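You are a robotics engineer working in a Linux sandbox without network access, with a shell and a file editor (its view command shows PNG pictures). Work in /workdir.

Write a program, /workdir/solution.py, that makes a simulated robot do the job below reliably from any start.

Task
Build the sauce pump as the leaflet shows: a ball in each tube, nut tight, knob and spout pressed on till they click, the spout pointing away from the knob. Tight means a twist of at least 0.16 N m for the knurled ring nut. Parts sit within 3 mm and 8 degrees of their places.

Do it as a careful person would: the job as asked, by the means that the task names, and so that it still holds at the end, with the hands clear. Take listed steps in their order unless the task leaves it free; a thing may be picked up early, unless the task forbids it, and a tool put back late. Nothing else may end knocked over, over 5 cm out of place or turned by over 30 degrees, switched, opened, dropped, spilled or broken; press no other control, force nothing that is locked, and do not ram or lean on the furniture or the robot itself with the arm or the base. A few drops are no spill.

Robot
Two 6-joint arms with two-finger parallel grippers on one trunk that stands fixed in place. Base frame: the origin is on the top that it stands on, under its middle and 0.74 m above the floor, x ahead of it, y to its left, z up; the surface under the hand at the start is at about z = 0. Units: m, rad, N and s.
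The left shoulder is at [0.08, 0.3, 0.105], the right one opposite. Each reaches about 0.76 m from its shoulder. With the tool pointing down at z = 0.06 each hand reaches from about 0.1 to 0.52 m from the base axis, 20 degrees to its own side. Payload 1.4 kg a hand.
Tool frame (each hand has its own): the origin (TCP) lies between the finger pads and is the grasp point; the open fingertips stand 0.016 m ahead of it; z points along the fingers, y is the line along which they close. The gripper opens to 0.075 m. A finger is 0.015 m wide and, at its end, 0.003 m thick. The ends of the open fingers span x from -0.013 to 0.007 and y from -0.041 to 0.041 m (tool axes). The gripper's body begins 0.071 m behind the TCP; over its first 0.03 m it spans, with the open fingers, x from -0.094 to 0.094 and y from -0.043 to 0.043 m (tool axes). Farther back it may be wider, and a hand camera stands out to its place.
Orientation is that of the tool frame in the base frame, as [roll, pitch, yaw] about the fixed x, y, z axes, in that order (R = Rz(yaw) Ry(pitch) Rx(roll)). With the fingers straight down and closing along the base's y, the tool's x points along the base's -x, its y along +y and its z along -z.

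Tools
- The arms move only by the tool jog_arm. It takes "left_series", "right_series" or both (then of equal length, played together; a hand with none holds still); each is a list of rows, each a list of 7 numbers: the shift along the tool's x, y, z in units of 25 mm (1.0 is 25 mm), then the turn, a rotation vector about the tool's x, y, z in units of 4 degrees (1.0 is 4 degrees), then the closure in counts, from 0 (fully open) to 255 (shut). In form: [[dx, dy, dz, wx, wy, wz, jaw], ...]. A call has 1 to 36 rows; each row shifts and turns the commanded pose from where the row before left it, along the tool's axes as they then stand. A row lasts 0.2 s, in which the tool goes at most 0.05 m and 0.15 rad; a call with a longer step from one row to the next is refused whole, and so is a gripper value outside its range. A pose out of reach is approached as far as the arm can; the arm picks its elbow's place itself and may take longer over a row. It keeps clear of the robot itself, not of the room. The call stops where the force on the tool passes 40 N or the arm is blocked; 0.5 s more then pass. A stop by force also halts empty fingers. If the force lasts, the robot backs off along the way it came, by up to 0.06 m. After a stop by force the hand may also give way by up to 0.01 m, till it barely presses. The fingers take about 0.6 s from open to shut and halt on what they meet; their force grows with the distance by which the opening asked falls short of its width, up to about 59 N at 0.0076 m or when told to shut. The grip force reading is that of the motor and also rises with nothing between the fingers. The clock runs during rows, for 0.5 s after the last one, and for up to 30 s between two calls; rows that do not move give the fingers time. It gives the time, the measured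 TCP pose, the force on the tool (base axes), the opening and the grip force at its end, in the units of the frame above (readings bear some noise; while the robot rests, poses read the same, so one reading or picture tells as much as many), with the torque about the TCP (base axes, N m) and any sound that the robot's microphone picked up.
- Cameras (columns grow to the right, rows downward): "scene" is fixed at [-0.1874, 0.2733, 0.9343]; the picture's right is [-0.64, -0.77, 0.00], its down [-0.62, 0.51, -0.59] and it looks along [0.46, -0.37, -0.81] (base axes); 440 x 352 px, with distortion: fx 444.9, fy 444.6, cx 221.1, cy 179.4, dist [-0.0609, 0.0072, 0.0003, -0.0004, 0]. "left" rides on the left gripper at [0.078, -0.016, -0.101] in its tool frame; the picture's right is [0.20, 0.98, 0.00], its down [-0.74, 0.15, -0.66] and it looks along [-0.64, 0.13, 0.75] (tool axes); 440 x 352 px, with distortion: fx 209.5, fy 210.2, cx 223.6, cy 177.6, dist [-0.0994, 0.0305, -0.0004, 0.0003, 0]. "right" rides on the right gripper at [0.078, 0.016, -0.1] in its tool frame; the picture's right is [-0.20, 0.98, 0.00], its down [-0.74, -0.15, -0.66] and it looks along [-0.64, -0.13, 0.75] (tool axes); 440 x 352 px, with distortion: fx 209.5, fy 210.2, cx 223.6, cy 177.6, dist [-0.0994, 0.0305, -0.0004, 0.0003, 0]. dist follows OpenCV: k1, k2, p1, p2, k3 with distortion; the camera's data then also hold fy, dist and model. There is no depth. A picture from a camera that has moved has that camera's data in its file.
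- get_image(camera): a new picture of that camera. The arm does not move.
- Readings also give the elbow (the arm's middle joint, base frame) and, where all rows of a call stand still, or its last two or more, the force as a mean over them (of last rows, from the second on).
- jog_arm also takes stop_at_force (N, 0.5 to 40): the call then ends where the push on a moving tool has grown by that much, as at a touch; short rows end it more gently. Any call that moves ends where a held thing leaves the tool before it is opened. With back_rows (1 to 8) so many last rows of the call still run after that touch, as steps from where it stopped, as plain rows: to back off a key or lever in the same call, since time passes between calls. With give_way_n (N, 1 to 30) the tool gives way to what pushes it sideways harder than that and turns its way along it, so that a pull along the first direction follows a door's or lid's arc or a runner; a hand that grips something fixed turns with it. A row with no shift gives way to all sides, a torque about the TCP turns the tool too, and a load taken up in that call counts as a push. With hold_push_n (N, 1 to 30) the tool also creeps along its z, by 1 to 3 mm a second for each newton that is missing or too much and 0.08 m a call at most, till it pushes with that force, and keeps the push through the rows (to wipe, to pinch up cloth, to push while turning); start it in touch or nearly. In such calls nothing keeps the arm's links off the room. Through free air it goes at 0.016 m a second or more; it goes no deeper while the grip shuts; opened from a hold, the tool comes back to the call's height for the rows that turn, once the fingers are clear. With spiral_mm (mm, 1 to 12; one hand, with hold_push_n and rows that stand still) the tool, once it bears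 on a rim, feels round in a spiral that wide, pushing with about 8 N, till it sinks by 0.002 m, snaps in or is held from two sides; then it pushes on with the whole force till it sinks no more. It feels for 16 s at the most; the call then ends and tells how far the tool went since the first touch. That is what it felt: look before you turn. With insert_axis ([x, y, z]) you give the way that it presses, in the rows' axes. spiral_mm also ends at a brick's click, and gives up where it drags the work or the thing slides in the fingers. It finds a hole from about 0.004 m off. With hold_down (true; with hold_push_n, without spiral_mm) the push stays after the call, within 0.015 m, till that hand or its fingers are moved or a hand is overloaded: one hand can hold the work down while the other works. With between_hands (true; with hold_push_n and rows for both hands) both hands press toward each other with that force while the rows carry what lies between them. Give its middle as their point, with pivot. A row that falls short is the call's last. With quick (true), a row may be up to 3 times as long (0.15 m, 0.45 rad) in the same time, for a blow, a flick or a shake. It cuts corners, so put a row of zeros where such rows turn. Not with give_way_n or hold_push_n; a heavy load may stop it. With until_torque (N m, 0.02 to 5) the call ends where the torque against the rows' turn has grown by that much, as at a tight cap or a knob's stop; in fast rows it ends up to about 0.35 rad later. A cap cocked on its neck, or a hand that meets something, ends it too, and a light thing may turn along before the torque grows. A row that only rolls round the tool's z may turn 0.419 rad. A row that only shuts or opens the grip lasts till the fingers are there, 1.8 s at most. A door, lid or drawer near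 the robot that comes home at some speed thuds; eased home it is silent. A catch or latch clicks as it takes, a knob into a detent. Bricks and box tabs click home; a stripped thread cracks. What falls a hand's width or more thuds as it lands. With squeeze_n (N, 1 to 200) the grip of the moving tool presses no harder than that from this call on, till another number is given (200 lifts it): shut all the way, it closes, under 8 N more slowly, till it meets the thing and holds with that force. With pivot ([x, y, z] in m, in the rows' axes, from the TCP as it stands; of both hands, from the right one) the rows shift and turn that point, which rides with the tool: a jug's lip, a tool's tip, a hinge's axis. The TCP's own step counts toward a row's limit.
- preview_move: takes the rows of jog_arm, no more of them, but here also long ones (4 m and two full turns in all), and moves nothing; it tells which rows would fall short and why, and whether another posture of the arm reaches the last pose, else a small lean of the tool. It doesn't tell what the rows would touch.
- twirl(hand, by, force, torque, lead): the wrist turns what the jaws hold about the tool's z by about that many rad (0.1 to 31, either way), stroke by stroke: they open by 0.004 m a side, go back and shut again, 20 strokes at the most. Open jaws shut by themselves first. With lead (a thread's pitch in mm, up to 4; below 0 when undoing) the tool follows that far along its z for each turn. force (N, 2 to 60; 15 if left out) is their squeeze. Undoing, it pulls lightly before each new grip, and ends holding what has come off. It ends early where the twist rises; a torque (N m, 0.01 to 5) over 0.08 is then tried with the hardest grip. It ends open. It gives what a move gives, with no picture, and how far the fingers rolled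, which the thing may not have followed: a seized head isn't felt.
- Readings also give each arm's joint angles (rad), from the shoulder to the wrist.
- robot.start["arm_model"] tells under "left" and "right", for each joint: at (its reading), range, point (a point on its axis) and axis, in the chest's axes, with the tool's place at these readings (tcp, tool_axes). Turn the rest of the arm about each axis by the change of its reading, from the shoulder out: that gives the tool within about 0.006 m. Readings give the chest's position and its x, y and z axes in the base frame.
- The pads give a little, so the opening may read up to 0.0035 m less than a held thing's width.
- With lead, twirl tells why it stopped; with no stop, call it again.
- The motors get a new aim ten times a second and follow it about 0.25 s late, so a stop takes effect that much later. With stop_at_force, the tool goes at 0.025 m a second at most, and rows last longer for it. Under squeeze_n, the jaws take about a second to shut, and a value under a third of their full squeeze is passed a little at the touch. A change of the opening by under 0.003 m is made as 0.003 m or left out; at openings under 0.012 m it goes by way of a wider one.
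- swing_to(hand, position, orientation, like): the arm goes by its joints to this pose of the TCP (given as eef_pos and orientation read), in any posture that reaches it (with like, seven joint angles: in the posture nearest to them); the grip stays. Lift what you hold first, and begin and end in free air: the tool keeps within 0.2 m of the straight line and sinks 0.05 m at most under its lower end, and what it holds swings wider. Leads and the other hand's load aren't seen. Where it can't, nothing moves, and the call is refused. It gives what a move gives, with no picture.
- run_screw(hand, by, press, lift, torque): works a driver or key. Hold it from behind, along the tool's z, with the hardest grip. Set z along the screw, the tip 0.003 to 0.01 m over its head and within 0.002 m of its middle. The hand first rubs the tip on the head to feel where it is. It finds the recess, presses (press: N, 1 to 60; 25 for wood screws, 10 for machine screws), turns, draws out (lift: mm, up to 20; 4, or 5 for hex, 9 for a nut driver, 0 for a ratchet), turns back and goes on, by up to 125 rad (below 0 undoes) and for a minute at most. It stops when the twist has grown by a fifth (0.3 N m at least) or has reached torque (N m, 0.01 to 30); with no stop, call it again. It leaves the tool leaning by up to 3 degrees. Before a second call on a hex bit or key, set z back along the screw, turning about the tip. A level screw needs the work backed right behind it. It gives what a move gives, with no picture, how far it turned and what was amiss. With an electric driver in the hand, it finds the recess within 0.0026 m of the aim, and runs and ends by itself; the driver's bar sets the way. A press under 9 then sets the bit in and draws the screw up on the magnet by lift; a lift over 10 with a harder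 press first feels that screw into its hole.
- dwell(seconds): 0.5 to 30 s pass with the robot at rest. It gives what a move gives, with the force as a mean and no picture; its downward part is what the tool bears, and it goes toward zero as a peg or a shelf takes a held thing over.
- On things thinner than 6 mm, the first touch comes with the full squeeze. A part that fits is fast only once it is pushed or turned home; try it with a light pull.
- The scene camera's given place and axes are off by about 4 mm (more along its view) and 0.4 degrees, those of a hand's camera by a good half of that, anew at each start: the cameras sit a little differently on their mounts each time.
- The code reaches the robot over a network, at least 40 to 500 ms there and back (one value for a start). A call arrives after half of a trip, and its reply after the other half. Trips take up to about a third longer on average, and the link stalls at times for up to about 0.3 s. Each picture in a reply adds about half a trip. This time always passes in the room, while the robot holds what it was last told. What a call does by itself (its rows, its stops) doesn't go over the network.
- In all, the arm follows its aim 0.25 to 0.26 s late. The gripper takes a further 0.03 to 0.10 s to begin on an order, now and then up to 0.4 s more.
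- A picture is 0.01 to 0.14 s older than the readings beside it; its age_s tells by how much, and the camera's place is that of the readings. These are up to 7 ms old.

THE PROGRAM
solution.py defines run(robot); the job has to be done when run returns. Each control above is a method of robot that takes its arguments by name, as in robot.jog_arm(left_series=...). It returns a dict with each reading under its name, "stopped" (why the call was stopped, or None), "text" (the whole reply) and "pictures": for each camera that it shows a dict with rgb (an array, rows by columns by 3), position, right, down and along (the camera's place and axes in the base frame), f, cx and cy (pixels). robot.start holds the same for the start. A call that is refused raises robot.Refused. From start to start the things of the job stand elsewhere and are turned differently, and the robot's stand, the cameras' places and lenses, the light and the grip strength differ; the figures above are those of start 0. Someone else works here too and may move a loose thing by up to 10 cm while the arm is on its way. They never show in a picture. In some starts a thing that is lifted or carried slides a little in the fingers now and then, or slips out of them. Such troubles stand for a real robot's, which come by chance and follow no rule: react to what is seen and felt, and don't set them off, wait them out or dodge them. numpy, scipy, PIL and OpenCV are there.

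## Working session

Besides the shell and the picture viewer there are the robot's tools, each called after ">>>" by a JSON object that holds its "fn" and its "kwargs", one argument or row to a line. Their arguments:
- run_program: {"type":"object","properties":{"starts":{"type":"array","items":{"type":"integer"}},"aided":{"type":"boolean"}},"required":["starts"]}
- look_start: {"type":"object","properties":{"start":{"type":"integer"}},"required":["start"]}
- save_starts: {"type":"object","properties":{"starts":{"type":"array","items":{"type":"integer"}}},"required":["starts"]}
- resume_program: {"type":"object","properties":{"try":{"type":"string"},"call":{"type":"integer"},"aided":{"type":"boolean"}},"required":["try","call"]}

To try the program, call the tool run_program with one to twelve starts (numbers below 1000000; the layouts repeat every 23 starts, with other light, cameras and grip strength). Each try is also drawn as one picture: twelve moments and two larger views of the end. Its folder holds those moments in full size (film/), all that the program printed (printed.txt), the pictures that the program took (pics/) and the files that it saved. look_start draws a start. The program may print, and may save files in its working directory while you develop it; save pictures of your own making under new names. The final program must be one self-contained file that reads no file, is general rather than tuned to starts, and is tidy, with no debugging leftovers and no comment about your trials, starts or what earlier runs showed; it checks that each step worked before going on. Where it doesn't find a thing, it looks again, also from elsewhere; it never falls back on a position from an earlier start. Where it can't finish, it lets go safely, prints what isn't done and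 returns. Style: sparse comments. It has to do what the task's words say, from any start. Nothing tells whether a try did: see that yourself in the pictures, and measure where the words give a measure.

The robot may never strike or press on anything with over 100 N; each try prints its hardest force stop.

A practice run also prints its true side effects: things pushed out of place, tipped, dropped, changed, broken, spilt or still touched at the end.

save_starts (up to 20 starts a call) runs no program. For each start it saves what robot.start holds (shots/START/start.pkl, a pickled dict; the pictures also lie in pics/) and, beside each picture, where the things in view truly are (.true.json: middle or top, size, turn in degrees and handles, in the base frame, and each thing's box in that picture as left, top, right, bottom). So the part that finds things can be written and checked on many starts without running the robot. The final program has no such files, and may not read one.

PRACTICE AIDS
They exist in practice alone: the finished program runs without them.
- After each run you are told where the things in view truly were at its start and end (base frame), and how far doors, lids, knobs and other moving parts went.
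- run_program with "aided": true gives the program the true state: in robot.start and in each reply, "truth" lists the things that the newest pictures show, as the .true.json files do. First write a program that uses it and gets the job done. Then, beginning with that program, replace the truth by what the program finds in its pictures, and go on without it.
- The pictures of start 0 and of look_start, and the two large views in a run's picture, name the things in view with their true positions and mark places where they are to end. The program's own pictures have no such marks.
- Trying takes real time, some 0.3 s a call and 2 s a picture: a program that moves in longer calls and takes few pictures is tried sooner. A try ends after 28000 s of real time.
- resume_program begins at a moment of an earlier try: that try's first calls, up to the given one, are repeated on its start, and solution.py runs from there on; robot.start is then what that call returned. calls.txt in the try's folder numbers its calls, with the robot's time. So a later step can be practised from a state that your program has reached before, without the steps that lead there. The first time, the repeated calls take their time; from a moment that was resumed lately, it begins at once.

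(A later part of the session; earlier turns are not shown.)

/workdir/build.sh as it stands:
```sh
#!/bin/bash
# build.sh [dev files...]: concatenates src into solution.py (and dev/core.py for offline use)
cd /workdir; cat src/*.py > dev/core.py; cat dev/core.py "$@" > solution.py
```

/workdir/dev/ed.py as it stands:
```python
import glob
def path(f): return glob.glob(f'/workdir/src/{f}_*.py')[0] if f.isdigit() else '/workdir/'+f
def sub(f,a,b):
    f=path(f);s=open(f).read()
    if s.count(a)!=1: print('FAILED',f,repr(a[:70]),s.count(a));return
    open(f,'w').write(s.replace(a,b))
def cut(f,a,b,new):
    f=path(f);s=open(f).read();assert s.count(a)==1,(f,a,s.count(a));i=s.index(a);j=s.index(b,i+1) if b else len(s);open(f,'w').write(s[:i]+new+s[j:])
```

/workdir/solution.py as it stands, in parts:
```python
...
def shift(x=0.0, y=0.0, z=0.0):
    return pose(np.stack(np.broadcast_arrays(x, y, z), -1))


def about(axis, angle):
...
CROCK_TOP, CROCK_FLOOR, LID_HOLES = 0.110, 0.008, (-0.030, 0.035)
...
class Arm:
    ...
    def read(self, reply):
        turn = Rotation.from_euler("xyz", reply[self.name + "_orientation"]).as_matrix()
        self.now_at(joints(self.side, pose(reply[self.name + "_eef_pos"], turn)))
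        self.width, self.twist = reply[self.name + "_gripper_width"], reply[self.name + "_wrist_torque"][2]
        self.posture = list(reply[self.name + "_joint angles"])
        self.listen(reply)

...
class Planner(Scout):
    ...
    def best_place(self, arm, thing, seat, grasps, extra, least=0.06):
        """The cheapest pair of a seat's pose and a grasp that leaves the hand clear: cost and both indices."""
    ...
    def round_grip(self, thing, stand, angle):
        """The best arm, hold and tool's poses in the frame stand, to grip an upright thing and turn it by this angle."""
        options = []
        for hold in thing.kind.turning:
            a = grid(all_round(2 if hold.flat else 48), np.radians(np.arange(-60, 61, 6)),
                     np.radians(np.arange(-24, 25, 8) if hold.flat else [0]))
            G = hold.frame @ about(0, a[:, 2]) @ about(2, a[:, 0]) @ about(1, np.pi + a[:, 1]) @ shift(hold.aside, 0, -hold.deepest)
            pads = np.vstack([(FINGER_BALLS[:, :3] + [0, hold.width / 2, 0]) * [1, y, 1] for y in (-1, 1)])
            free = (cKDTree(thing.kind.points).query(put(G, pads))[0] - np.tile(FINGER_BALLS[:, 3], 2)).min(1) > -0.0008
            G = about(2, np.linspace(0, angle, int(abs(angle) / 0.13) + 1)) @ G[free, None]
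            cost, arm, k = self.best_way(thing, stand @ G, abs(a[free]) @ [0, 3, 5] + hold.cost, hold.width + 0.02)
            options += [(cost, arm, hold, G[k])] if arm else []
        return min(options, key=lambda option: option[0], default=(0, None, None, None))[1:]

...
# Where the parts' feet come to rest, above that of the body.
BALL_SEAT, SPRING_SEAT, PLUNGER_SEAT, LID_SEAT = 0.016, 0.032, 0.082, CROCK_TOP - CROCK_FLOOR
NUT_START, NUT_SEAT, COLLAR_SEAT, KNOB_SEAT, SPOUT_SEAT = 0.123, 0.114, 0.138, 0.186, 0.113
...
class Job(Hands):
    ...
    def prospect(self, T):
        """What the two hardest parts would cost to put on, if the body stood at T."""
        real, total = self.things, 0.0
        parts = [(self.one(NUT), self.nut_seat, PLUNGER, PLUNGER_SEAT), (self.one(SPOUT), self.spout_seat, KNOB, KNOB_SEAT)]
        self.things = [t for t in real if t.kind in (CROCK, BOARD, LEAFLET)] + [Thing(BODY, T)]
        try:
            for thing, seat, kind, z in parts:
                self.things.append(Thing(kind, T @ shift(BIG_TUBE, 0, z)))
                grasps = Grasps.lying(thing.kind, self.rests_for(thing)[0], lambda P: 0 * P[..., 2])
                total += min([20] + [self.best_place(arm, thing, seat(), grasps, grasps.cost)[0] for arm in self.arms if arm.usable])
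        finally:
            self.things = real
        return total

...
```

```bash
cd /workdir; cat src/10_geometry.py src/20_shapes.py src/30_parts.py
```

```text
"""Builds the sauce pump.

The hand cameras fit the outlines of the parts. One Kalman filter holds the parts' places together with the
errors of the arms, so every picture also calibrates the arm that took it. Lengths are in m, shapes in mm.
"""
import contextlib
import functools
import itertools

import cv2
import numpy as np
from scipy.linalg import block_diag
from scipy.sparse.csgraph import dijkstra
from scipy.spatial import ConvexHull, cKDTree
from scipy.spatial.transform import Rotation

cv2.setNumThreads(1)
RANDOM = np.random.default_rng(0)
UP = np.array([0.0, 0.0, 1.0])


class Trouble(Exception):
    """A step went wrong in a way that a new attempt may mend."""


class Spoilt(Trouble):
    """A step went wrong for good."""


# ---------------------------------------------------------------- geometry

def size(v):
    return np.sqrt((np.asarray(v) ** 2).sum(-1))


def unit(v):
    return v / np.maximum(size(v), 1e-12)[..., None]


def pose(p=(0, 0, 0), R=np.eye(3)):
    p, R = np.asarray(p, float), np.asarray(R, float)
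    T = np.zeros(np.broadcast_shapes(p.shape[:-1], R.shape[:-2]) + (4, 4))
    T[..., :3, :3], T[..., :3, 3], T[..., 3, 3] = R, p, 1
    return T


def shift(x=0.0, y=0.0, z=0.0):
    return pose(np.stack(np.broadcast_arrays(x, y, z), -1))


def about(axis, angle):
    T = np.zeros(np.shape(angle) + (4, 4))
    i, j = (axis + 1) % 3, (axis + 2) % 3
    T[..., axis, axis] = T[..., 3, 3] = 1
    T[..., i, i] = T[..., j, j] = np.cos(angle)
    T[..., j, i] = np.sin(angle)
    T[..., i, j] = -T[..., j, i]
    return T


def inv(T):
    R = np.swapaxes(T[..., :3, :3], -1, -2)
    return pose(-(R @ T[..., :3, 3:])[..., 0], R)


def put(T, P):
    """Points P (one, or rows of them) carried by the poses T."""
    if np.ndim(P) == 1:
        return T[..., :3, :3] @ P + T[..., :3, 3]
    return P @ np.swapaxes(T[..., :3, :3], -1, -2) + T[..., None, :3, 3]


def rotation(v):
    return Rotation.from_rotvec(np.reshape(v, (-1, 3))).as_matrix().reshape(np.shape(v) + (3,))


def nudge(T, x):
    """T shifted by x[:3] and turned about its own origin by x[3:]."""
    return pose(T[..., :3, 3] + x[..., :3], rotation(x[..., 3:]) @ T[..., :3, :3])


def gap(A, B):
    """The nudge that takes A to B."""
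    R = B[..., :3, :3] @ np.swapaxes(A[..., :3, :3], -1, -2)
    turn = Rotation.from_matrix(R.reshape(-1, 3, 3)).as_rotvec().reshape(R.shape[:-1])
    return np.concatenate([B[..., :3, 3] - A[..., :3, 3], turn], -1)


def lever(r):
    """Takes a nudge about one point to the same motion about a point r farther on."""
    G = np.eye(6)
    G[:3, 3:] = np.cross(np.eye(3), r).T
    return G


def grid(*axes):
    return np.stack(np.meshgrid(*axes, indexing="ij"), -1).reshape(-1, len(axes))


def all_round(n):
    return np.arange(n) * 2 * np.pi / n


def globe(n):
    z, a = np.linspace(1, -1, 2 * n + 1)[1::2], np.arange(n) * np.pi * (3 - np.sqrt(5))
    return np.c_[np.sqrt(1 - z * z) * np.cos(a), np.sqrt(1 - z * z) * np.sin(a), z]


def yaw(T):
    return np.arctan2(T[..., 1, 0], T[..., 0, 0])


def lean(T):
    return np.arccos(np.clip(T[..., 2, 2], -1, 1))


DIRECTIONS = globe(110)


# ---------------------------------------------------------------- shapes

def circle(r, z, x=0.0, y=0.0, n=32):
    return np.c_[x + r * np.cos(all_round(n)), y + r * np.sin(all_round(n)), np.full(n, z)]


def lathe(profile, x=0.0, y=0.0, n=32):
    return np.array([circle(max(r, 1e-3), z, x, y, n) for r, z in profile])


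def rounded(hx, hy, r, z):
    a = np.concatenate([np.linspace(k, k + 1, 6) for k in range(4)]) * np.pi / 2
    sx, sy = np.repeat([1, -1, -1, 1], 6), np.repeat([1, 1, -1, -1], 6)
    return np.c_[sx * (hx - r) + r * np.cos(a), sy * (hy - r) + r * np.sin(a), np.full(24, z)]


def capped(rings):
    ends = [ring.mean(0) + (ring - ring.mean(0)) * 1e-4 for ring in (rings[0], rings[-1])]
    return np.array([ends[0], *rings, ends[1]])


def block(lo, hi):
    ring = np.array([[hi[0], hi[1]], [lo[0], hi[1]], [lo[0], lo[1]], [hi[0], lo[1]]], float)
    return capped([np.c_[ring, np.full(4, z)] for z in (lo[2], hi[2])])


def pipe(path, r, n=16):
    """Rings round a path that lies in the x-z plane."""
    leg = unit(np.diff(path, axis=0))
    along = unit(np.vstack([leg[:1], leg[:-1] + leg[1:], leg[-1:]]))
    ring = circle(r, 0, n=n)
    return np.array([[x, 0, z] + np.outer(ring[:, 0], [tz, 0, -tx]) + np.outer(ring[:, 1], [0, 1, 0])
                     for (x, z), (tx, tz) in zip(path, along)])


def bent(corners, fillets):
    corners, t = np.array(corners, float), np.linspace(0, 1, 5)[:, None]
    bends = [(1 - t) ** 2 * (b + unit(a - b) * k) + 2 * t * (1 - t) * b + t * t * (b + unit(c - b) * k)
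             for a, b, c, k in zip(corners, corners[1:], corners[2:], fillets)]
    return np.vstack([corners[:1], *bends, corners[-1:]])


def spread(a, b, step):
    """For each line from a to b, points about a step apart, and the line that each belongs to."""
    count = np.maximum(np.round(size(b - a) / step), 1).astype(int)
    i = np.repeat(np.arange(len(a)), count)
    part = (np.arange(len(i)) - np.repeat(np.cumsum(count) - count, count) + 0.5) / count[i]
    return a[i] + (b - a)[i] * part[:, None], i, (size(b - a) / count)[i]


def thinned(P, step):
    return P[np.unique(np.round(P / step).astype(int), axis=0, return_index=True)[1]]


class Shape:
    """Skins stretched over rings, with the edges that a camera can see of them."""

    def __init__(self, skins, layer="fine", step=2.5):
        self.layer, lines, faces = layer, [], []
        for g in skins:
            h = np.roll(g, -1, 1)
            n = unit(np.cross(h[1:] - g[:-1], g[1:] - h[:-1]))
            wide = size(h - g) > 0.05
            lines.append([v[wide[1:-1]] for v in (g[1:-1], h[1:-1], n[:-1], n[1:])])
            lines.append([v[wide[1:] & wide[:-1]] for v in (g[:-1], g[1:], n, np.roll(n, 1, 1))])
            faces += [np.stack(t, 2).reshape(-1, 3, 3) for t in ((g[:-1], h[:-1], h[1:]), (g[:-1], h[1:], g[1:]))]
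        a, b, n1, n2 = (np.vstack(v) for v in zip(*lines))
        folded = (n1 * n2).sum(1) < 0.99999
        a, b, n1, n2 = a[folded], b[folded], n1[folded], n2[folded]
        self.P, i, self.length = spread(a / 1000, b / 1000, step / 1000)
        self.tangent, self.n1, self.n2 = unit(b - a)[i], n1[i], n2[i]
        self.sharp = ((self.n1 * self.n2).sum(1) < 0.8) & (layer != "filled")
        faces = np.vstack(faces) / 1000
        n = np.cross(faces[:, 1] - faces[:, 0], faces[:, 2] - faces[:, 0])
        self.faces, self.normals, self.areas = (v[size(n) > 1e-7] for v in (faces, unit(n), size(n) / 2))
        self.middle = (self.P.min(0) + self.P.max(0)) / 2
        self.radius = size(self.P - self.middle).max()

    def surface(self, n):
        """Points strewn evenly over the shape, with their normals."""
        i = RANDOM.choice(len(self.faces), n, p=self.areas / self.areas.sum())
        return (RANDOM.dirichlet(np.ones(3), n)[..., None] * self.faces[i]).sum(1), self.normals[i]

    def hides(self, eye, P, slack=0.0015):
        """Which of the points P the shape hides from the eye, all in the shape's frame."""
        rays = P - eye
        far = size(rays)
        near = size(np.cross(rays, self.middle - eye)) < self.radius * far
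        hidden = np.zeros(len(P), bool)
        if near.any():
            faces = self.faces[((eye - self.faces[:, 0]) * self.normals).sum(1) > 1e-5] - eye
            w = np.linalg.inv(faces).transpose(2, 0, 1).astype(np.float32) @ rays[near].T.astype(np.float32)
            hidden[near] = ((w.min(0) >= 0) & (w.sum(0) > 1 + slack / far[near])).any(0)
        return hidden

    def edges(self, eye):
        front1, front2 = (((eye - self.P) * n).sum(1) > 0 for n in (self.n1, self.n2))
        i = np.flatnonzero((front1 != front2) | (self.sharp & front1))
        return i[~self.hides(eye, self.P[i])]


# ---------------------------------------------------------------- the parts

BIG_TUBE, SMALL_TUBE, TUBE_TOP = -0.0309, 0.0343, 0.130
CROCK_TOP, CROCK_FLOOR, LID_HOLES = 0.110, 0.008, (-0.030, 0.035)
PEGS = np.array([(-90, 35, 9.3, 27), (-25, 35, 10.5, 27), (-95, -40, 6, 16), (-45, -40, 6, 16), (15, -40, 5, 17),
                 (80, -40, 5, 17)])


def crock_skins():
    profile = ((2, 0), (0, 2), (0, 108.2), (0.7, 109.4), (2, 110), (3.9, 110), (5.2, 109.4), (5.9, 108.2), (5.9, 6))
    return [np.array([rounded(75 - i, 50 - i, 15 - i, z) for i, z in profile])]


def body_skins():
    big, small = BIG_TUBE * 1000, SMALL_TUBE * 1000
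    a, b = np.linspace(1.525, 2 * np.pi - 1.525, 18), np.linspace(-1.525, 1.525, 14)
    foot = np.c_[np.r_[big + 20 * np.cos(a), small + 17 * np.cos(b)], np.r_[20 * np.sin(a), 17 * np.sin(b)]]
    return [capped([np.c_[foot, np.full(32, z)] for z in (0, 15)]),
            lathe([(18, 15), (18, 130), (14.8, 130), (14.8, 15)], big),
            lathe([(10.9, 15), (10.9, 130), (7.8, 130), (7.8, 15)], small)]


def lid_skins():
    return [block((-76, -51, 0), (76, 51, 2)), block((-40, 48.6, 2), (40, 51, 17)),
            block((-40, -51, 2), (40, -48.6, 17)),
            lathe([(20, 2), (19, 2), (19, 0)], -30), lathe([(13.2, 2), (12.2, 2), (12.2, 0)], 35)]


def spout_skins():
    path = bent([(0, 36.6), (0, 61.2), (57.5, 69.2), (69.9, 50.8)], (13.2, 9.5))
    tip = path[-1] + unit(path[-1] - path[-2]) * 9.8
    return [lathe([(11.2, 8), (12.4, 0), (15, 0), (15, 29.8), (5.4, 36.6), (5.4, 36.7)]), pipe(path, 5.4),
            capped(pipe(np.array([path[-1], tip]), 6))]


def leaflet_skins():
    return [put(shift(0, -96, 4.7) @ about(0, np.radians(60)), block((-210, 0, -3), (210, 301.4, 0)))]


def board_skins():
    pegs = [lathe([(r, 10), (r, z), (0, z)], x, y, 16) for x, y, r, z in PEGS]
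    return [block((-125, -70, 0), (125, 70, 10))] + pegs


class Kind:
    """What is known of a sort of part. Its origin is at its foot and its z points up when it stands.

    rests: the ways it may lie, as (axis, degrees about it, spread in rad). turning: the holds to turn or press it by.
    least: the share of its outline that a picture has to confirm.
    """

    def __init__(self, name, skins, colour, rests, holds=(), turning=(), mass=0.01, squeeze=0, lathed=False, flips=False,
                 least=0.3, layer="fine"):
        self.name, self.colour, self.holds, self.turning = name, colour, holds, turning
        self.mass, self.squeeze, self.lathed, self.flips, self.least = mass, squeeze, lathed, flips, least
        self.shape = Shape(skins, layer)
        self.rests = np.array([about(axis, np.radians(angle)) for axis, angle, _ in rests])
        self.wobble = np.array([rest[2] for rest in rests])
        step = float(np.clip(self.shape.radius / 20, 0.002, 0.01))
        strewn = self.shape.surface(int(4 * self.shape.areas.sum() / step ** 2))[0]
        self.points = np.vstack([thinned(self.shape.P, 0.002), thinned(strewn, step)])
        self.hull = thinned(self.points, max(0.008, self.shape.radius / 8))
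        self.corners = self.points[np.unique((self.points @ DIRECTIONS.T).argmax(0))]

    @functools.cache
    def aspect(self, direction):
        """Samples as seen from a direction: edges, points a little along them, the surface and a halo round it."""
        shape = self.shape
        eye = shape.middle + DIRECTIONS[direction] * (0.3 + shape.radius)
        i, face = RANDOM.permutation(shape.edges(eye)), shape.surface(300)[0]
        halo = shape.P[np.resize(i, 400)]
        halo = halo + unit(np.cross(halo - eye, RANDOM.normal(size=(400, 3)))) * (0.004 + 0.06 * shape.radius)
        beside = [~shape.hides(eye, 2 * (halo + k * (shape.P[np.resize(i, 400)] - halo)) - eye) for k in (0, 0.7)]
        groups = (shape.P[i], shape.P[i] + shape.tangent[i] * 0.001, face[~shape.hides(eye, face)], halo[np.all(beside, 0)])
        return np.float32([np.resize(group, (48, 3)) for group in groups])


class Hold:
    """A place to grip: the fingers close across the z of its frame, or only along its y if it is flat.

    They may reach `below` under its origin; `deepest` is how far up the pads it may come, and `aside` how far off
    the tool's axis. A weak hold only does for moving a thing about on the table.
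    """

    def __init__(self, frame, width, below, deepest=0.0, cost=0.0, flat=False, weak=False, aside=2.0):
        self.frame, self.cost, self.flat, self.weak = pose(frame[:3, 3] / 1000, frame[:3, :3]), cost, flat, weak
        self.width, self.below, self.deepest, self.aside = np.array([width, below, deepest, aside]) / 1000


STANDING, LYING, LEANING, HEAD_DOWN = (0, 0, 0), (0, 90, 0.1), (0, 40, 0.15), (0, 180, 0)
CROCK = Kind("crock", crock_skins(), "tan", [STANDING])
BOARD = Kind("board", board_skins(), "tan", [STANDING], least=0.45)
LEAFLET = Kind("leaflet", leaflet_skins(), "white", [STANDING], least=0.7)
BODY = Kind("body", body_skins(), "steel", [STANDING, LYING, (0, -90, 0.1)], mass=0.38, squeeze=200,
            holds=[Hold(shift(x, 0, z), width, 30, cost=(x > 0) / 2 + (z < 118))
                   for x, width in ((-30.9, 36), (34.3, 21.8)) for z in (118, 70)])
LID = Kind("lid", lid_skins(), "steel", [STANDING], mass=0.14, squeeze=200,
           holds=[Hold(shift(x, y, 11), 2.4, 7.5, cost=abs(x) / 50, flat=True) for x in (-15, 0, 15) for y in (-49.8, 49.8)])
SPOUT = Kind("spout", spout_skins(), "steel", [(0, 105, 0.15), (0, -105, 0.15), (1, 42, 0.1)], mass=0.06, squeeze=200,
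             holds=[Hold(shift(z=17), 30, 17, 2), Hold(shift(z=46), 10.8, 99, 4, 2, weak=True),
                    *(Hold(shift(x, 0, 61.2 + 0.14 * x) @ about(1, 1.43), 10.8, 99, 4, x / 13, weak=True) for x in (20, 40))],
             turning=[Hold(shift(9, 0, 56), 10.8, 16, flat=True),
                      Hold(shift(17, 0, 63.6) @ about(1, -0.14), 10.8, 16, 5, 1.5, flat=True)], least=0.25)
SPRING = Kind("spring", [lathe([(0, 0), (12.5, 0), (12.5, 50), (0, 50)])], "steel", [STANDING, LYING], lathed=True,
              flips=True, squeeze=25, least=0.25, layer="filled", holds=[Hold(shift(z=40), 26, 12, 2)])
BALL = Kind("ball", [lathe([(0, 0)] + [(5.6 * np.sin(t), 7 - 5.6 * np.cos(t)) for t in np.linspace(0.6, np.pi, 11)], n=24)],
            "mirror", [STANDING], lathed=True, squeeze=20, least=0.25, layer="matte",
            holds=[Hold(shift(z=6.4), 12.8, 6.4), Hold(shift(z=6.4), 12.8, 6.4, cost=3, aside=-2.6)])
PLUNGER = Kind("plunger", [lathe([(0, 0), (14.1, 0), (14.1, 15.5), (6, 15.5), (6, 113.5), (4.5, 115), (0, 115)])],
               "steel", [STANDING, LYING], lathed=True, mass=0.08, squeeze=200,
               holds=[Hold(shift(z=102), 12, 30), Hold(shift(z=85), 12, 10, cost=0.5)])
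NUT = Kind("nut", [lathe([(0, 0), (23.9, 0), (23.9, 22.2), (22.1, 24), (6.4, 24), (6.4, 14)])], "steel", [STANDING],
           lathed=True, mass=0.1, squeeze=40, holds=[Hold(shift(z=13), 47.8, 12)], turning=[Hold(shift(z=25), 47.8, 24)])
COLLAR = Kind("collar", [lathe([(7.1, 6.5), (7.1, 0), (12.8, 0), (12.8, 13), (7.1, 13), (7.1, 6.5)])], "white",
              [STANDING, LEANING, LYING], lathed=True, flips=True, squeeze=20,
              holds=[Hold(shift(z=7.5), 25.6, 6.5), *(Hold(shift(z=7.5), 25.6, 10, cost=1.5, aside=x) for x in (2, -2.6))])
KNOB = Kind("knob", [lathe([(0, 0), (11.2, 0), (11.2, 15), (20.2, 17), (20.2, 25), (15.6, 32), (0, 32)])], "red",
            [STANDING, (0, 60, 0.2), HEAD_DOWN], lathed=True, squeeze=200, holds=[Hold(shift(z=21), 40.4, 18, 2)],
            turning=[Hold(shift(z=21), 40.4, 18)])


class Thing:
    """A part in the room. While a hand holds it, T is its pose in the tool frame."""

    def __init__(self, kind, T):
        self.kind, self.T, self.hand = kind, T, None
        self.missed_in = None  # the first view that showed its place empty
        self.blind_spots = []  # where a camera has wrongly missed it

    def where(self):
        return self.T if self.hand is None else self.hand.tool() @ self.T

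    def miss(self, view):
        if not any(size(view.T[:3, 3] - eye) < 0.06 for eye in self.blind_spots):
            self.missed_in = self.missed_in or view
```

```bash
cd /workdir; cat src/50_view.py src/60_belief.py
```

```text
# ---------------------------------------------------------------- pictures

ROWS = 250  # the gripper fills the rest of the picture
TAN = np.array([0.23, -0.09])  # how much redder and bluer than the table the board and the crock are


def pick(image, uv):
    flat = np.asarray(uv, np.float32).reshape(-1, 2)
    padded = np.resize(flat, (-(-len(flat) // 500) * 500, 2)).reshape(-1, 500, 2)
    values = cv2.remap(image, padded, None, cv2.INTER_LINEAR)
    return values.reshape(padded.size // 2, -1)[:len(flat)].reshape(*uv.shape[:-1], -1)


def doubled(n):
    """A direction without its sign."""
    return np.stack([n[..., 0] ** 2 - n[..., 1] ** 2, 2 * n[..., 0] * n[..., 1]], -1)


def chroma(rgb):
    tone = np.log(rgb.astype(np.float32) + 8)
    return tone - tone[..., 1:2] * np.float32([1, 0, 1])


def oddness(tone, light, sample):
    """In standard deviations, how far each pixel's colour is from those of the sample, under the light round it."""
    X = np.dstack([tone, light])[sample][::1 + sample.sum() // 4000]
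    if len(X) < 60:
        return np.full(sample.shape, np.inf, np.float32)
    middle, S = np.median(X, 0), np.diag([0.06, 0.4, 0.06, 0.4]) ** 2
    for _ in range(3):
        usual = X[((X - middle) @ np.linalg.inv(S) * (X - middle)).sum(1) < 9]
        middle, S = usual.mean(0), np.cov(usual.T) * 1.2 + np.diag([0.008, 0.07, 0.008, 0.02]) ** 2
    shade, slope = np.minimum(light - middle[3], 0.3), S[3, :3] / S[3, 3]
    S, slope[1] = S[:3, :3] - np.outer(slope, S[3, :3]), 1
    off = np.float32(tone - middle[:3] - shade[..., None] * slope)
    return np.sqrt(np.einsum("ijk,ijk->ij", off @ np.float32(np.linalg.inv(S)), off) / (1 + 3 * shade ** 2))


class View:
    """A picture of a hand camera. T is the camera's pose: x right, y down, z ahead."""

    def __init__(self, picture, arm, others):
        self.rgb = np.array(picture["rgb"][:ROWS], np.uint8)
        self.f = np.array([picture["f"], picture.get("fy", picture["f"])])
        self.c = np.array([picture["cx"], picture["cy"]])
        self.k = np.asarray(picture.get("dist", np.zeros(5)), float)
        self.arm, self.q, self.way, self.others = arm, arm.q, arm.way, others
        self.T = arm.tool() @ arm.eye()
        self.fingers, self.shares = arm.fingers(), {}
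        self.matte = np.zeros(self.rgb.shape[:2], np.uint8)
        self.mask_fingers()

    def part_from_ground(self, table, board):
        """Sets the matte: how surely each pixel shows neither the table nor the board."""
        tone = chroma(cv2.GaussianBlur(self.rgb, (0, 0), 0.8))
        light, hue = np.log(cv2.medianBlur(self.rgb[..., 1].copy(), 45) + np.float32(8)), (tone - table)[..., ::2]
        whole, slab, top = masks = np.zeros((3, *self.free.shape), np.uint8)
        height = BOARD.points[:, 2]
        for mask, part in zip(masks, (height < 1, height < 0.0101, abs(height - 0.01) < 1e-4)):
            self.cover(mask, put(inv(self.T) @ board, BOARD.points[part]), 1)
        whole, slab = (cv2.dilate(mask, np.ones((5, 5))) > 0 for mask in (whole, slab))
        top = cv2.erode(top, np.ones((5, 5))) > 0
        odd = np.where(top, np.inf, oddness(tone, light, self.free & ~whole & (size(hue) < 0.1)))
        if whole.any():
            wood = oddness(tone, light, self.free & top & (size(hue - TAN) < 0.15))
            mixed = size(hue - np.clip(hue @ TAN / (TAN @ TAN), 0, 1.3)[..., None] * TAN) / 0.025
            odd = np.min([odd, np.where(whole, wood, np.inf), np.where(slab & ~top, mixed, np.inf)], 0)
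        self.matte = np.uint8(np.clip((odd - 2.5) / 3, 0, 1) * 255)

    def mask_fingers(self, rim=7):
        taken = np.ones(self.rgb.shape[:2], np.uint8)
        taken[3:-2, 4:-3] = 0
        for shape, T in self.fingers:
            self.cover(taken, put(inv(self.arm.eye()) @ T, shape.P), rim, 1.4)
        self.free = taken == 0

    def cover(self, mask, P, rim, beyond=3.0):
        """Marks the hull of the points P, given in the camera's frame."""
        uv = self.lens(P[P[:, 2] > 0.01])
        uv = uv[(abs(uv - self.c) < beyond * self.c).all(1)]
        if len(uv):
            hull = cv2.convexHull(np.round(uv).astype(np.int32))
            cv2.fillConvexPoly(mask, hull, 1)
            cv2.polylines(mask, [hull], True, 1, rim)

    @functools.lru_cache(8)
    def slopes(self, layer):
        """Gradients and grain of a layer of the picture.

        "fine": as it is; "coarse": without thin lines; "filled": without the gaps between thin lines; or its "matte".
        """
        rgb = cv2.medianBlur(self.rgb, 5) if layer == "coarse" else self.rgb
        tone = np.dstack([self.matte / np.float32(900)] * 3) if layer == "matte" else np.log(rgb.astype(np.float32) + 25)
        if layer == "filled":
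            tone = cv2.GaussianBlur(np.dstack([tone.mean(2), 4 * (tone[..., 0] - tone[..., 1])]), (0, 0), 0.8)
            disc = cv2.getStructuringElement(cv2.MORPH_ELLIPSE, (11, 11))
            tone = np.dstack([cv2.morphologyEx(tone, way, disc) for way in (cv2.MORPH_CLOSE, cv2.MORPH_OPEN)])
        tone = cv2.GaussianBlur(tone, (0, 0), 0.7 if layer in ("fine", "coarse") else 1.2)
        gx, gy = (cv2.Sobel(tone, -1, *d, scale=0.125) for d in ((1, 0), (0, 1)))
        return gx, gy, 3 * float(np.sqrt(np.percentile((gx * gx + gy * gy)[::3, ::3].sum(2), 35))) + 0.009

    def edge_field(self, layer="fine"):
        """Direction and clearness of the edge at each pixel."""
        gx, gy, grain = self.slopes(layer)
        xx, yy, xy = (np.einsum("ijk,ijk->ij", a, b) for a, b in ((gx, gx), (gy, gy), (gx, gy)))
        return np.dstack([xx - yy, 2 * xy]) * (self.free / (xx + yy + grain ** 2))[..., None]

    def lens(self, Q):
        (k1, k2, p1, p2, _), (fx, fy), (cx, cy) = self.k.tolist(), self.f.tolist(), self.c.tolist()
        depth = np.maximum(Q[..., 2], 1e-3)
        x, y = Q[..., 0] / depth, Q[..., 1] / depth
        r2 = np.minimum(x * x + y * y, 4)
        bulge = 1 + (k1 + k2 * r2) * r2 + 2 * (p2 * x + p1 * y)
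        return np.stack([(x * bulge + p2 * r2) * fx + cx, (y * bulge + p1 * r2) * fy + cy], -1)

    def rays(self, uv):
        matrix = np.array([[self.f[0], 0, self.c[0]], [0, self.f[1], self.c[1]], [0, 0, 1]])
        x = cv2.undistortPoints(np.array(uv, float)[:, None], matrix, self.k)[:, 0]
        return np.c_[x, np.ones(len(x))] @ self.T[:3, :3].T

    def project(self, P):
        return self.lens((P - self.T[:3, 3]) @ self.T[:3, :3])

    def sees(self, uv):
        h, w = self.free.shape
        return self.free[np.clip(uv[..., 1] + 0.5, 0, h - 1).astype(int), np.clip(uv[..., 0] + 0.5, 0, w - 1).astype(int)]

    def hidden(self, P, others):
        hidden = np.zeros(len(P), bool)
        for shape, T in others:
            back = inv(T)
            hidden[~hidden] = shape.hides(put(back, self.T[:3, 3]), put(back, P[~hidden]))
        return hidden

    def visible_edges(self, shape, T, others):
        i = shape.edges(put(inv(T), self.T[:3, 3]))
        return i[~self.hidden(put(T, shape.P[i]), others + self.others)]

    def trace(self, shape, T, i):
        """For the edge points i: pixels, normals, lengths in pixels, and how a nudge moves them along the normals."""
        P = put(T, shape.P[i])
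        uv = self.project(P)
        slope = (self.project(P[:, None] + np.eye(3) * 1e-5) - uv[:, None]) / 1e-5
        along = ((shape.tangent[i] @ T[:3, :3].T)[..., None] * slope).sum(1)
        n = unit(along[:, ::-1] * [-1, 1])
        g = (slope * n[:, None]).sum(2)
        return uv, n, np.minimum(size(along) * shape.length[i], 4), np.c_[g, np.cross(P - T[:3, 3], g)]

    def seek(self, uv, n, reach, layer):
        """Along each normal, the offset of the likeliest edge and how clear that is."""
        s = np.arange(-reach - 0.5, reach + 0.6, 0.5)
        spots = (uv[:, None] + s[None, :, None] * n[:, None]).astype(np.float32)
        gx, gy, grain = self.slopes(layer)
        gx, gy = (cv2.remap(g, spots, None, cv2.INTER_CUBIC) for g in (gx, gy))
        across = ((gx * n[:, 0, None, None] + gy * n[:, 1, None, None]) ** 2).sum(2)
        along = (gx * gx + gy * gy).sum(2) - across
        e = np.sqrt(across)
        peak = (e[:, 1:-1] >= e[:, :-2]) & (e[:, 1:-1] > e[:, 2:]) & self.sees(spots[:, 1:-1])
        clear = (np.maximum(across - 3 * along, 0) / (across + grain ** 2))[:, 1:-1] * peak
        i, j = np.arange(len(uv)), (clear * e[:, 1:-1] ** 0.3 * np.exp(-(s[1:-1] / reach) ** 2)).argmax(1)
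        a, b, c = e[i, j], e[i, j + 1], e[i, j + 2]
        return s[j + 1] + 0.25 * np.clip((a - c) / np.minimum(a - 2 * b + c, -1e-9), -1, 1), clear[i, j]

    def blob(self, uv, n, seen):
        """As seek does, for a small round thing that mirrors the table and so has no clear outline."""
        start = centre = (uv.min(0) + uv.max(0)) / 2
        radius = size(uv - centre).mean()
        disc = grid(*[np.linspace(-1.8, 1.8, 19)] * 2)
        for _ in range(4):
            spots = centre + disc * radius
            shown = self.sees(spots)
            matte = pick(self.matte, spots)[:, 0] / 255 * shown
            weight = matte * np.clip(1.4 - size(disc), 0, 0.5)
            centre = centre + radius * weight @ disc / (weight.sum() + 1)
        clear = matte[size(disc) < 0.65].mean() - 0.7 * matte[size(disc) > 1.45].mean()
        clear = 0.7 * max(clear, 0) * shown[size(disc) < 1].mean() ** 3 * min(self.glint(centre, radius) / 0.25, 1)
        return n[seen] @ (centre - start), clear

    def glints(self):
        """How much each pixel outshines those round it."""
        tone = cv2.GaussianBlur(np.log(self.rgb[..., 1] + np.float32(12)), (0, 0), 0.6)
        return cv2.morphologyEx(tone, cv2.MORPH_TOPHAT, np.ones((5, 5)))

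    def glint(self, centre, radius):
        disc = grid(*[np.arange(-16, 17)] * 2)
        return pick(self.glints, np.round(centre) + disc[size(disc) < 0.9 * radius + 1]).max()

    def evidence(self, shape, T, i, reach):
        """Linear equations for the nudge that fits the edge points i: slopes, offsets, weights, length in view."""
        uv, n, length, J = self.trace(shape, T, i)
        seen = self.sees(uv)
        if not seen.any():
            return J[seen], length[seen], length[seen], 0.0
        if shape.layer == "matte":
            offset, clear = self.blob(uv, n, seen)
        else:
            offset, clear = self.seek(uv[seen], n[seen], reach, shape.layer)
        return J[seen], offset, clear * length[seen], length[seen].sum()


def search(items, edges, S):
    """The nudges, within their covariance S, that lay the items' edge points best on the pictures' edges."""
    picked, metric, total = [], np.zeros_like(S), 1e-9
    for k, ((view, shape, T, _), i) in enumerate(zip(items, edges)):
        uv, n, length, J = view.trace(shape, T, i)
        seen = length * view.sees(uv)
        metric[6 * k:6 * k + 6, 6 * k:6 * k + 6] = J.T @ (J * seen[:, None])
        total += seen.sum()
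        picked.append((shape.P[i], doubled(n), length * (abs(uv - view.c) < view.c + 30).all(1)))
    values, axes = np.linalg.eigh(S)
    root = axes * np.sqrt(np.maximum(values, 0))
    values, axes = np.linalg.eigh(root.T @ metric @ root / total)
    pixels, root = np.sqrt(values[values > 0.3]), root @ axes[:, values > 0.3]
    blur = size(pixels)
    if blur < 1.6:
        return np.zeros((len(items), 6)), blur
    share = 260 / (sum(length.sum() for _, _, length in picked) + 1e-9)
    chosen = [RANDOM.random(len(length)) < length * share for _, _, length in picked]
    coarse = blur > 4 and any(shape.radius > 0.2 for _, shape, _, _ in items)
    sources = [(view, "coarse" if coarse else shape.layer) for view, shape, _, _ in items]
    fields = {source: source[0].edge_field(source[1]) for source in set(sources)}
    z = RANDOM.normal(0, 1.25, (3000 if blur > 8 else 800, len(pixels)))
    for sigma, keep in ((6, 60), (4, 40), (2.5, 25), (1.6, 12), (1.0, 1)):
        if sigma > 0.75 * blur + 0.5:
            continue
        blurred = {source: cv2.GaussianBlur(field, (0, 0), sigma) for source, field in fields.items()}
        x, score = (z @ root.T).reshape(len(z), -1, 6), np.zeros(len(z))
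        for k, ((view, _, T, _), (P, want, length), i) in enumerate(zip(items, picked, chosen)):
            if i.any():
                uv = view.lens(put(inv(view.T) @ nudge(T, x[:, k]), P[i]))
                weight = np.maximum(length[i], 1 / share)[:, None] / total
                score += (pick(blurred[sources[k]], uv) * want[i] * weight).sum((1, 2)) * max(sigma, 1.5)
        best = z[np.argsort(0.006 * (z * z).sum(1) - score)[:keep]]
        step = np.minimum(0.5 * sigma / pixels, 0.4)
        z = np.vstack([best, best[RANDOM.integers(keep, size=500)] + RANDOM.normal(0, step, (500, len(step)))])
    return (root @ z[0]).reshape(-1, 6), blur


def fit(items, S):
    """Fits items (view, shape, pose, what may hide it) whose nudges have the joint covariance S.

    Returns for each its nudge, information matrix and vector, the share of its outline found, that outline's length
    in pixels, and lastly how many pixels the search had to span.
    """
    n = len(items)
    edges = [view.visible_edges(shape, T, others) for view, shape, T, others in items]
    x, blur = search(items, edges, S)
    H, g, traced = np.zeros((n, 6, 6)), np.zeros((n, 6)), np.zeros((n, 6))
    levers = [lever(-T[:3, :3] @ shape.middle) for _, shape, T, _ in items]
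    flaws = np.array([G @ np.diag(np.repeat([0.0003, 0.003], 3) ** 2) @ G.T for G in levers])
    for reach in (3, 2.5, 2, 1.5, 1.5) if blur > 0.8 else (2, 1.5, 1.5):
        rows = []
        for k, (view, shape, T, others) in enumerate(items):
            if size((x[k] - traced[k]) * np.repeat([1, 0.04], 3)) > 0.003:
                edges[k], traced[k] = view.visible_edges(shape, nudge(T, x[k]), others), x[k]
            J, offset, weight, length = view.evidence(shape, nudge(T, x[k]), edges[k], reach)
            rows.append((J, offset + J @ x[k], weight, length))
        for _ in range(4):
            for k, (J, offset, weight, _) in enumerate(rows):
                w = 0.6 * weight / (1 + ((J @ x[k] - offset) * 2.5 / reach) ** 2) ** 2
                H[k], g[k] = J.T @ (J * w[:, None]), J.T @ (w * offset)
            damp = np.linalg.inv(np.eye(6) + H @ flaws)
            H, g = damp @ H, (damp @ g[..., None])[..., 0]
            x = (S @ np.linalg.solve(np.eye(6 * n) + block_diag(*H) @ S, g.ravel())).reshape(n, 6)
    found = np.array([(weight * np.exp(-(J @ y - offset) ** 2)).sum() for y, (J, offset, weight, _) in zip(x, rows)])
    length = np.array([row[3] for row in rows])
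    return x, H, g, found / np.maximum(length, 1), length, blur


# ---------------------------------------------------------------- what is known

def doubt(T, spans, point=None):
    """The covariance of a nudge of T, from spans along and about the axes through a point."""
    G = np.eye(6) if point is None else lever(T[:3, 3] - point)
    return G @ np.diag(np.square(spans)) @ G.T


def resting(across, turn=0.0):
    return [across, across, 0.0002, 0.002, 0.002, turn]


class Belief:
    """A Kalman filter over the errors of both arms and the poses of all things."""

    def __init__(self, robot):
        self.robot, self.things, self.built = robot, [], []
        self.arms = [Arm(robot, "left"), Arm(robot, "right")]
        self.slots = {arm: np.arange(len(DOUBT)) + k * len(DOUBT) for k, arm in enumerate(self.arms)}
        self.P = np.diag(np.tile(DOUBT, 2) ** 2)
        for arm in self.arms:
            self.update(self.arm_slopes(arm)[0][:3], np.eye(3) / 0.005 ** 2, np.zeros(3))
        self.unlearned = self.P.copy()

    def other(self, arm):
        return self.arms[arm is self.arms[0]]

    def add(self, kind, T, spans):
        thing = Thing(kind, T)
        self.slots[thing] = np.arange(6) + len(self.P)
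        self.P = np.pad(self.P, (0, 6))
        self.things.append(thing)
        self.reset(thing, T, spans)
        return thing

    def reset(self, thing, T, spans, point=None):
        i = self.slots[thing]
        thing.T, self.P[i], self.P[:, i] = T, 0, 0
        self.P[np.ix_(i, i)] = doubt(T, spans, point)

    def loosen(self, things, spans, point=None):
        """Allows for the things having moved as one."""
        point = things[0].T[:3, 3] if point is None else point
        i = np.concatenate([self.slots[t] for t in things])
        G = np.vstack([lever(t.T[:3, 3] - point) for t in things])
        self.P[np.ix_(i, i)] += G @ np.diag(np.square(spans)) @ G.T

    def snapshot(self):
        return self.P.copy(), [arm.errors.copy() for arm in self.arms], [thing.T for thing in self.things]

    def restore(self, snapshot):
        self.P, errors, poses = snapshot
        for arm, each in zip(self.arms, errors):
            arm.errors = each
        for thing, T in zip(self.things, poses):
            thing.T = T

    def age(self, arm):
        """The errors that go with an arm's posture fade as it moves."""
        for name, far in (("drift", size(arm.travelled) / 0.8), ("slack", arm.travelled / 0.006)):
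            i, keep = self.slots[arm][SLOT[name]], np.exp(-far) * np.ones(6)
            arm.errors[SLOT[name]] *= keep
            self.P[i] *= keep[:, None]
            self.P[:, i] *= keep
            self.P[i, i] += (1 - keep ** 2) * DOUBT[SLOT[name]] ** 2
        arm.travelled = np.zeros(6)

    def arm_slopes(self, arm):
        """How the state nudges an arm's tool and its camera."""
        errors = arm.errors + np.vstack([np.zeros(len(DOUBT)), np.eye(len(DOUBT)) * 1e-5])
        tool = arm.tool(errors)
        slopes = np.zeros((2, 6, len(self.P)))
        for A, T in zip(slopes, (tool, tool @ arm.eye(errors))):
            A[:, self.slots[arm]] = gap(T[0], T[1:]).T / 1e-5
        return slopes

    def slopes(self, thing):
        A = np.zeros((6, len(self.P)))
        if thing.hand is None:
            A[:, self.slots[thing]] = np.eye(6)
            return A
        R = thing.hand.tool()[:3, :3]
        A[:, self.slots[thing]] = np.kron(np.eye(2), R)
        return A + lever(R @ thing.T[:3, 3]) @ self.arm_slopes(thing.hand)[0]

    def update(self, A, H, g):
        cross = self.P @ A.T
        gain = cross @ np.linalg.inv(np.eye(len(A)) + H @ A @ cross)
        self.P -= gain @ H @ cross.T
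        self.P = (self.P + self.P.T) / 2
        x = gain @ g
        for arm in self.arms:
            arm.errors += x[self.slots[arm]]
        for thing in self.things:
            step, axis = x[self.slots[thing]], thing.T[:3, 2] * thing.kind.lathed
            thing.T = nudge(thing.T, np.r_[step[:3], step[3:] - axis * (axis @ step[3:])])

    def photograph(self, arm):
        reply = self.robot.get_image(camera=arm.name)
        picture = reply["pictures"][arm.name]
        arm.listen(reply)
        arm.now_at(joints(arm.side, seen_pose(picture) @ inv(arm.mount)))
        for each in self.arms:
            self.age(each)
        return View(picture, arm, self.other(arm).solids())

    def unlearn(self):
        self.P = np.pad(self.unlearned, (0, len(self.P) - len(self.unlearned)))
        for arm in self.arms:
            arm.errors = np.zeros(len(DOUBT))
            if arm.usable:
                self.sight_fingers(arm.first_view)

    def sight_fingers(self, view):
        """Finds from the fingers' outlines how the camera sits on its mount."""
        arm, camera = view.arm, view.T
        pair = Shape([put(shift(y=T[1, 3] * 1000), rings) for rings, (_, T) in zip(FINGER_RINGS, view.fingers)])
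        pair.sharp[:] = False
        view.T, view.free, others, view.others = arm.eye(), np.ones_like(view.free), view.others, []
        view.free[ROWS - 16:] = False
        A = np.zeros((6, len(self.P)))
        A[:, self.slots[arm][SLOT["mount"]]] = -lever(-view.T[:3, 3])
        _, H, g, support, _, _ = fit([(view, pair, np.eye(4), [])], A @ self.P @ A.T)
        if support[0] > 0.3:
            self.update(A, H[0], g[0])
        view.T, view.others = camera, others
        view.mask_fingers()

    def observe(self, view, things, sure=0):
        """Measures things in the arm's present view. Tells which are there and which are plainly not.

        If they are sure to be there, it takes the best of that many fits.
        """
        arm, solids = view.arm, {t: (t.kind.shape, t.where()) for t in self.things}
        view.T, view.found = arm.tool() @ arm.eye(), 0.0
        things = [t for t in things if view.sees(view.project(put(t.where(), t.kind.hull))).mean() > 0.1
                  and (t.kind is not SPRING or t.hand is None or arm.parked)  # what shows through the coils misleads
                  and size(t.where()[:3, 3] - view.T[:3, 3]) < 0.25 + 12 * t.kind.shape.radius]
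        if not things:
            return {}
        camera = self.arm_slopes(arm)[1]
        A = np.array([self.slopes(t) - lever(t.where()[:3, 3] - view.T[:3, 3]) @ camera for t in things])
        items = [(view, *solids[t], [solids[other] for other in solids if other is not t]) for t in things]
        fits = [fit(items, np.vstack(A) @ self.P @ np.vstack(A).T) for _ in range(max(sure, 1))]
        _, H, g, support, length, blur = max(fits, key=lambda each: (each[3] - 0.15) @ each[4])
        good = (support > [t.kind.least for t in things]) & (length > 20)
        if blur > 5 and not sure and (support * length)[good].sum() < 0.35 * length.sum() + 7 * blur:
            good[:] = False
        if good.any():
            self.update(np.vstack(A[good]), block_diag(*H[good]), g[good].ravel())
            view.T, view.found = arm.tool() @ arm.eye(), (support ** 2 * length)[good].sum()
        verdicts = {}
        for thing, ok, share, shown in zip(things, good, support, length):
            view.shares[thing] = share, shown
            middle, radius = put(thing.where(), thing.kind.shape.middle), thing.kind.shape.radius
            far = size(middle - view.T[:3, 3])
            plain = shown > min(850 * radius / far, 300) and far < 0.28 + 2 * radius
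            if thing.kind is BALL:
                plain = plain and view.glint(view.project(middle), view.f[0] * radius / far) < 0.3
            if ok or (plain and share < 0.5 * thing.kind.least):
                verdicts[thing] = bool(ok)
        return verdicts

    def share(self, view, things):
        """How much of the things' outlines the view has confirmed, and their length in pixels."""
        support, length = np.reshape([view.shares.get(thing, (0, 0)) for thing in things], (-1, 2)).T
        return support @ length / (length.sum() + 1e-9), length.sum()

    def refit(self, view, things, spans, point=None, margin=0.08, farthest=0.03):
        """Fits things anew as if they had moved as one, and keeps the outcome if it is clearly better."""
        before, kept, first, share = self.snapshot(), (dict(view.shares), view.T), things[0].T, self.share(view, things)[0]
        point = first[:3, 3] if point is None else point
        self.loosen(things, spans, point)
        found = any(self.observe(view, things, 1 if share > 0.5 else 3).values())
        moved = size(put(things[0].T @ inv(first), point) - point)
        if found and moved < farthest and self.share(view, things)[0] > max(share + 0.08, things[0].kind.least + margin):
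            return True
        self.restore(before)
        view.shares, view.T = kept
        return False

    def review(self, views):
        """Measures all things in earlier views."""
        for view in views:
            arm = view.arm
            now = arm.q, arm.way
            arm.now_at(view.q)
            arm.way = view.way
            self.age(arm)
            self.observe(view, self.things)
            arm.now_at(now[0])
            arm.way = now[1]

    def calibrate(self, views):
        """Fits the arms and the standing things anew to the views, in several orders, and keeps the best outcome."""
        outcomes, poses = [], [t.T for t in self.things]
        shown = np.array([sum(v.sees(v.project(put(t.T, t.kind.hull))).mean() for t in self.things) for v in views])
        for attempt in range(4):
            self.unlearn()
            for thing, T in zip(self.things, poses):
                self.reset(thing, T, resting(0.02, 0.07 * (not thing.kind.lathed)))
            order = [views[i] for i in np.argsort(-shown * RANDOM.uniform(1 - 0.3 * attempt, 1, len(views)))]
            self.review(order)
            self.review([view for view in order if not view.found] + order[:4])
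            outcomes.append((sum(view.found for view in views), self.snapshot()))
        self.restore(max(outcomes, key=lambda outcome: outcome[0])[1])
        self.review(views)
```

```bash
cd /workdir; ./build.sh; python3 -m pyflakes solution.py 2>&1 | head; awk 'length>130' solution.py | wc -l; dev/py - <<'E'
import ast,re,collections
s=open('/workdir/solution.py').read();t=ast.parse(s)
names=[n.name for n in ast.walk(t) if isinstance(n,(ast.FunctionDef,ast.ClassDef))]+[x.id for n in t.body if isinstance(n,ast.Assign) for x in ast.walk(n) if isinstance(x,ast.Name) and isinstance(x.ctx,ast.Store)]+[n.attr for n in ast.walk(t) if isinstance(n,ast.Attribute) and isinstance(n.ctx,ast.Store)]
print([n for n in set(names) if len(re.findall(r'\b'+n+r'\b',s))<2])
print([ (i+1,len(l)) for i,l in enumerate(s.splitlines()) if len(l)>128])
E
grep -n "open(\|pickle\|truth\|say(" solution.py; tail -3 solution.py; cp solution.py dev/cand_037.py
```

```text
python3.13: No module named pyflakes
2
['BALL_SEAT', 'run', 'SPRING_SEAT']
[(555, 129), (1194, 129), (1408, 130), (1900, 132), (2343, 133)]
            job.attempt(job.clear_hands, 3)
            return
    print("The pump is built.")
```

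```bash
cd /workdir; for n in 555 1194 1408 1900 2343; do sed -n ${n}p solution.py; done; dev/py - <<'E'
from ed import *
sub('90','BALL_SEAT, SPRING_SEAT, PLUNGER_SEAT, LID_SEAT = 0.016, 0.032, 0.082, CROCK_TOP - CROCK_FLOOR','PLUNGER_SEAT, LID_SEAT = 0.082, CROCK_TOP - CROCK_FLOOR')
sub('85','''            G = hold.frame @ about(0, a[:, 2]) @ about(2, a[:, 0]) @ about(1, np.pi + a[:, 1]) @ shift(hold.aside, 0, -hold.deepest)
''','''            leans = about(0, a[:, 2]) @ about(2, a[:, 0]) @ about(1, np.pi + a[:, 1])
            G = hold.frame @ leans @ shift(hold.aside, 0, -hold.deepest)
''')
sub('90','''                total += min([20] + [self.best_place(arm, thing, seat(), grasps, grasps.cost)[0] for arm in self.arms if arm.usable])
''','''                costs = [self.best_place(arm, thing, seat(), grasps, grasps.cost)[0] for arm in self.arms if arm.usable]
                total += min(costs + [20])
''')
E
./build.sh; cp solution.py dev/cand_037.py; timeout 300 dev/py pl.py 3 | cut -c1-250
```

```text
                self.read(self.robot.swing_to(hand=self.name, position=T[:3, 3].tolist(), orientation=angles, like=self.posture))
        for stray, margin in ((0, 0.018), (0.12, 0.018), (0.25, 0.015), (0.45, 0.012), (0.3, 0.009), (0.8, 0.009), (0.2, 0.004)):
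        taken = cKDTree(np.vstack([TRUNK[:1, :2]] + [put(t.where(), t.kind.points)[:, :2] for t in known if t.kind is not BOARD]))
            G = hold.frame @ about(0, a[:, 2]) @ about(2, a[:, 0]) @ about(1, np.pi + a[:, 1]) @ shift(hold.aside, 0, -hold.deepest)
                total += min([20] + [self.best_place(arm, thing, seat(), grasps, grasps.cost)[0] for arm in self.arms if arm.usable])
3 bod:r22 bal:r15 bal:? spr:r22 plu:r30 lid:l30 nut:r22 nut:R-90r12 fir:r22 sec:r22 kno:r22 kno:R0r24 spo:r23 spo:P130l30,R-0l24F han: 34
```

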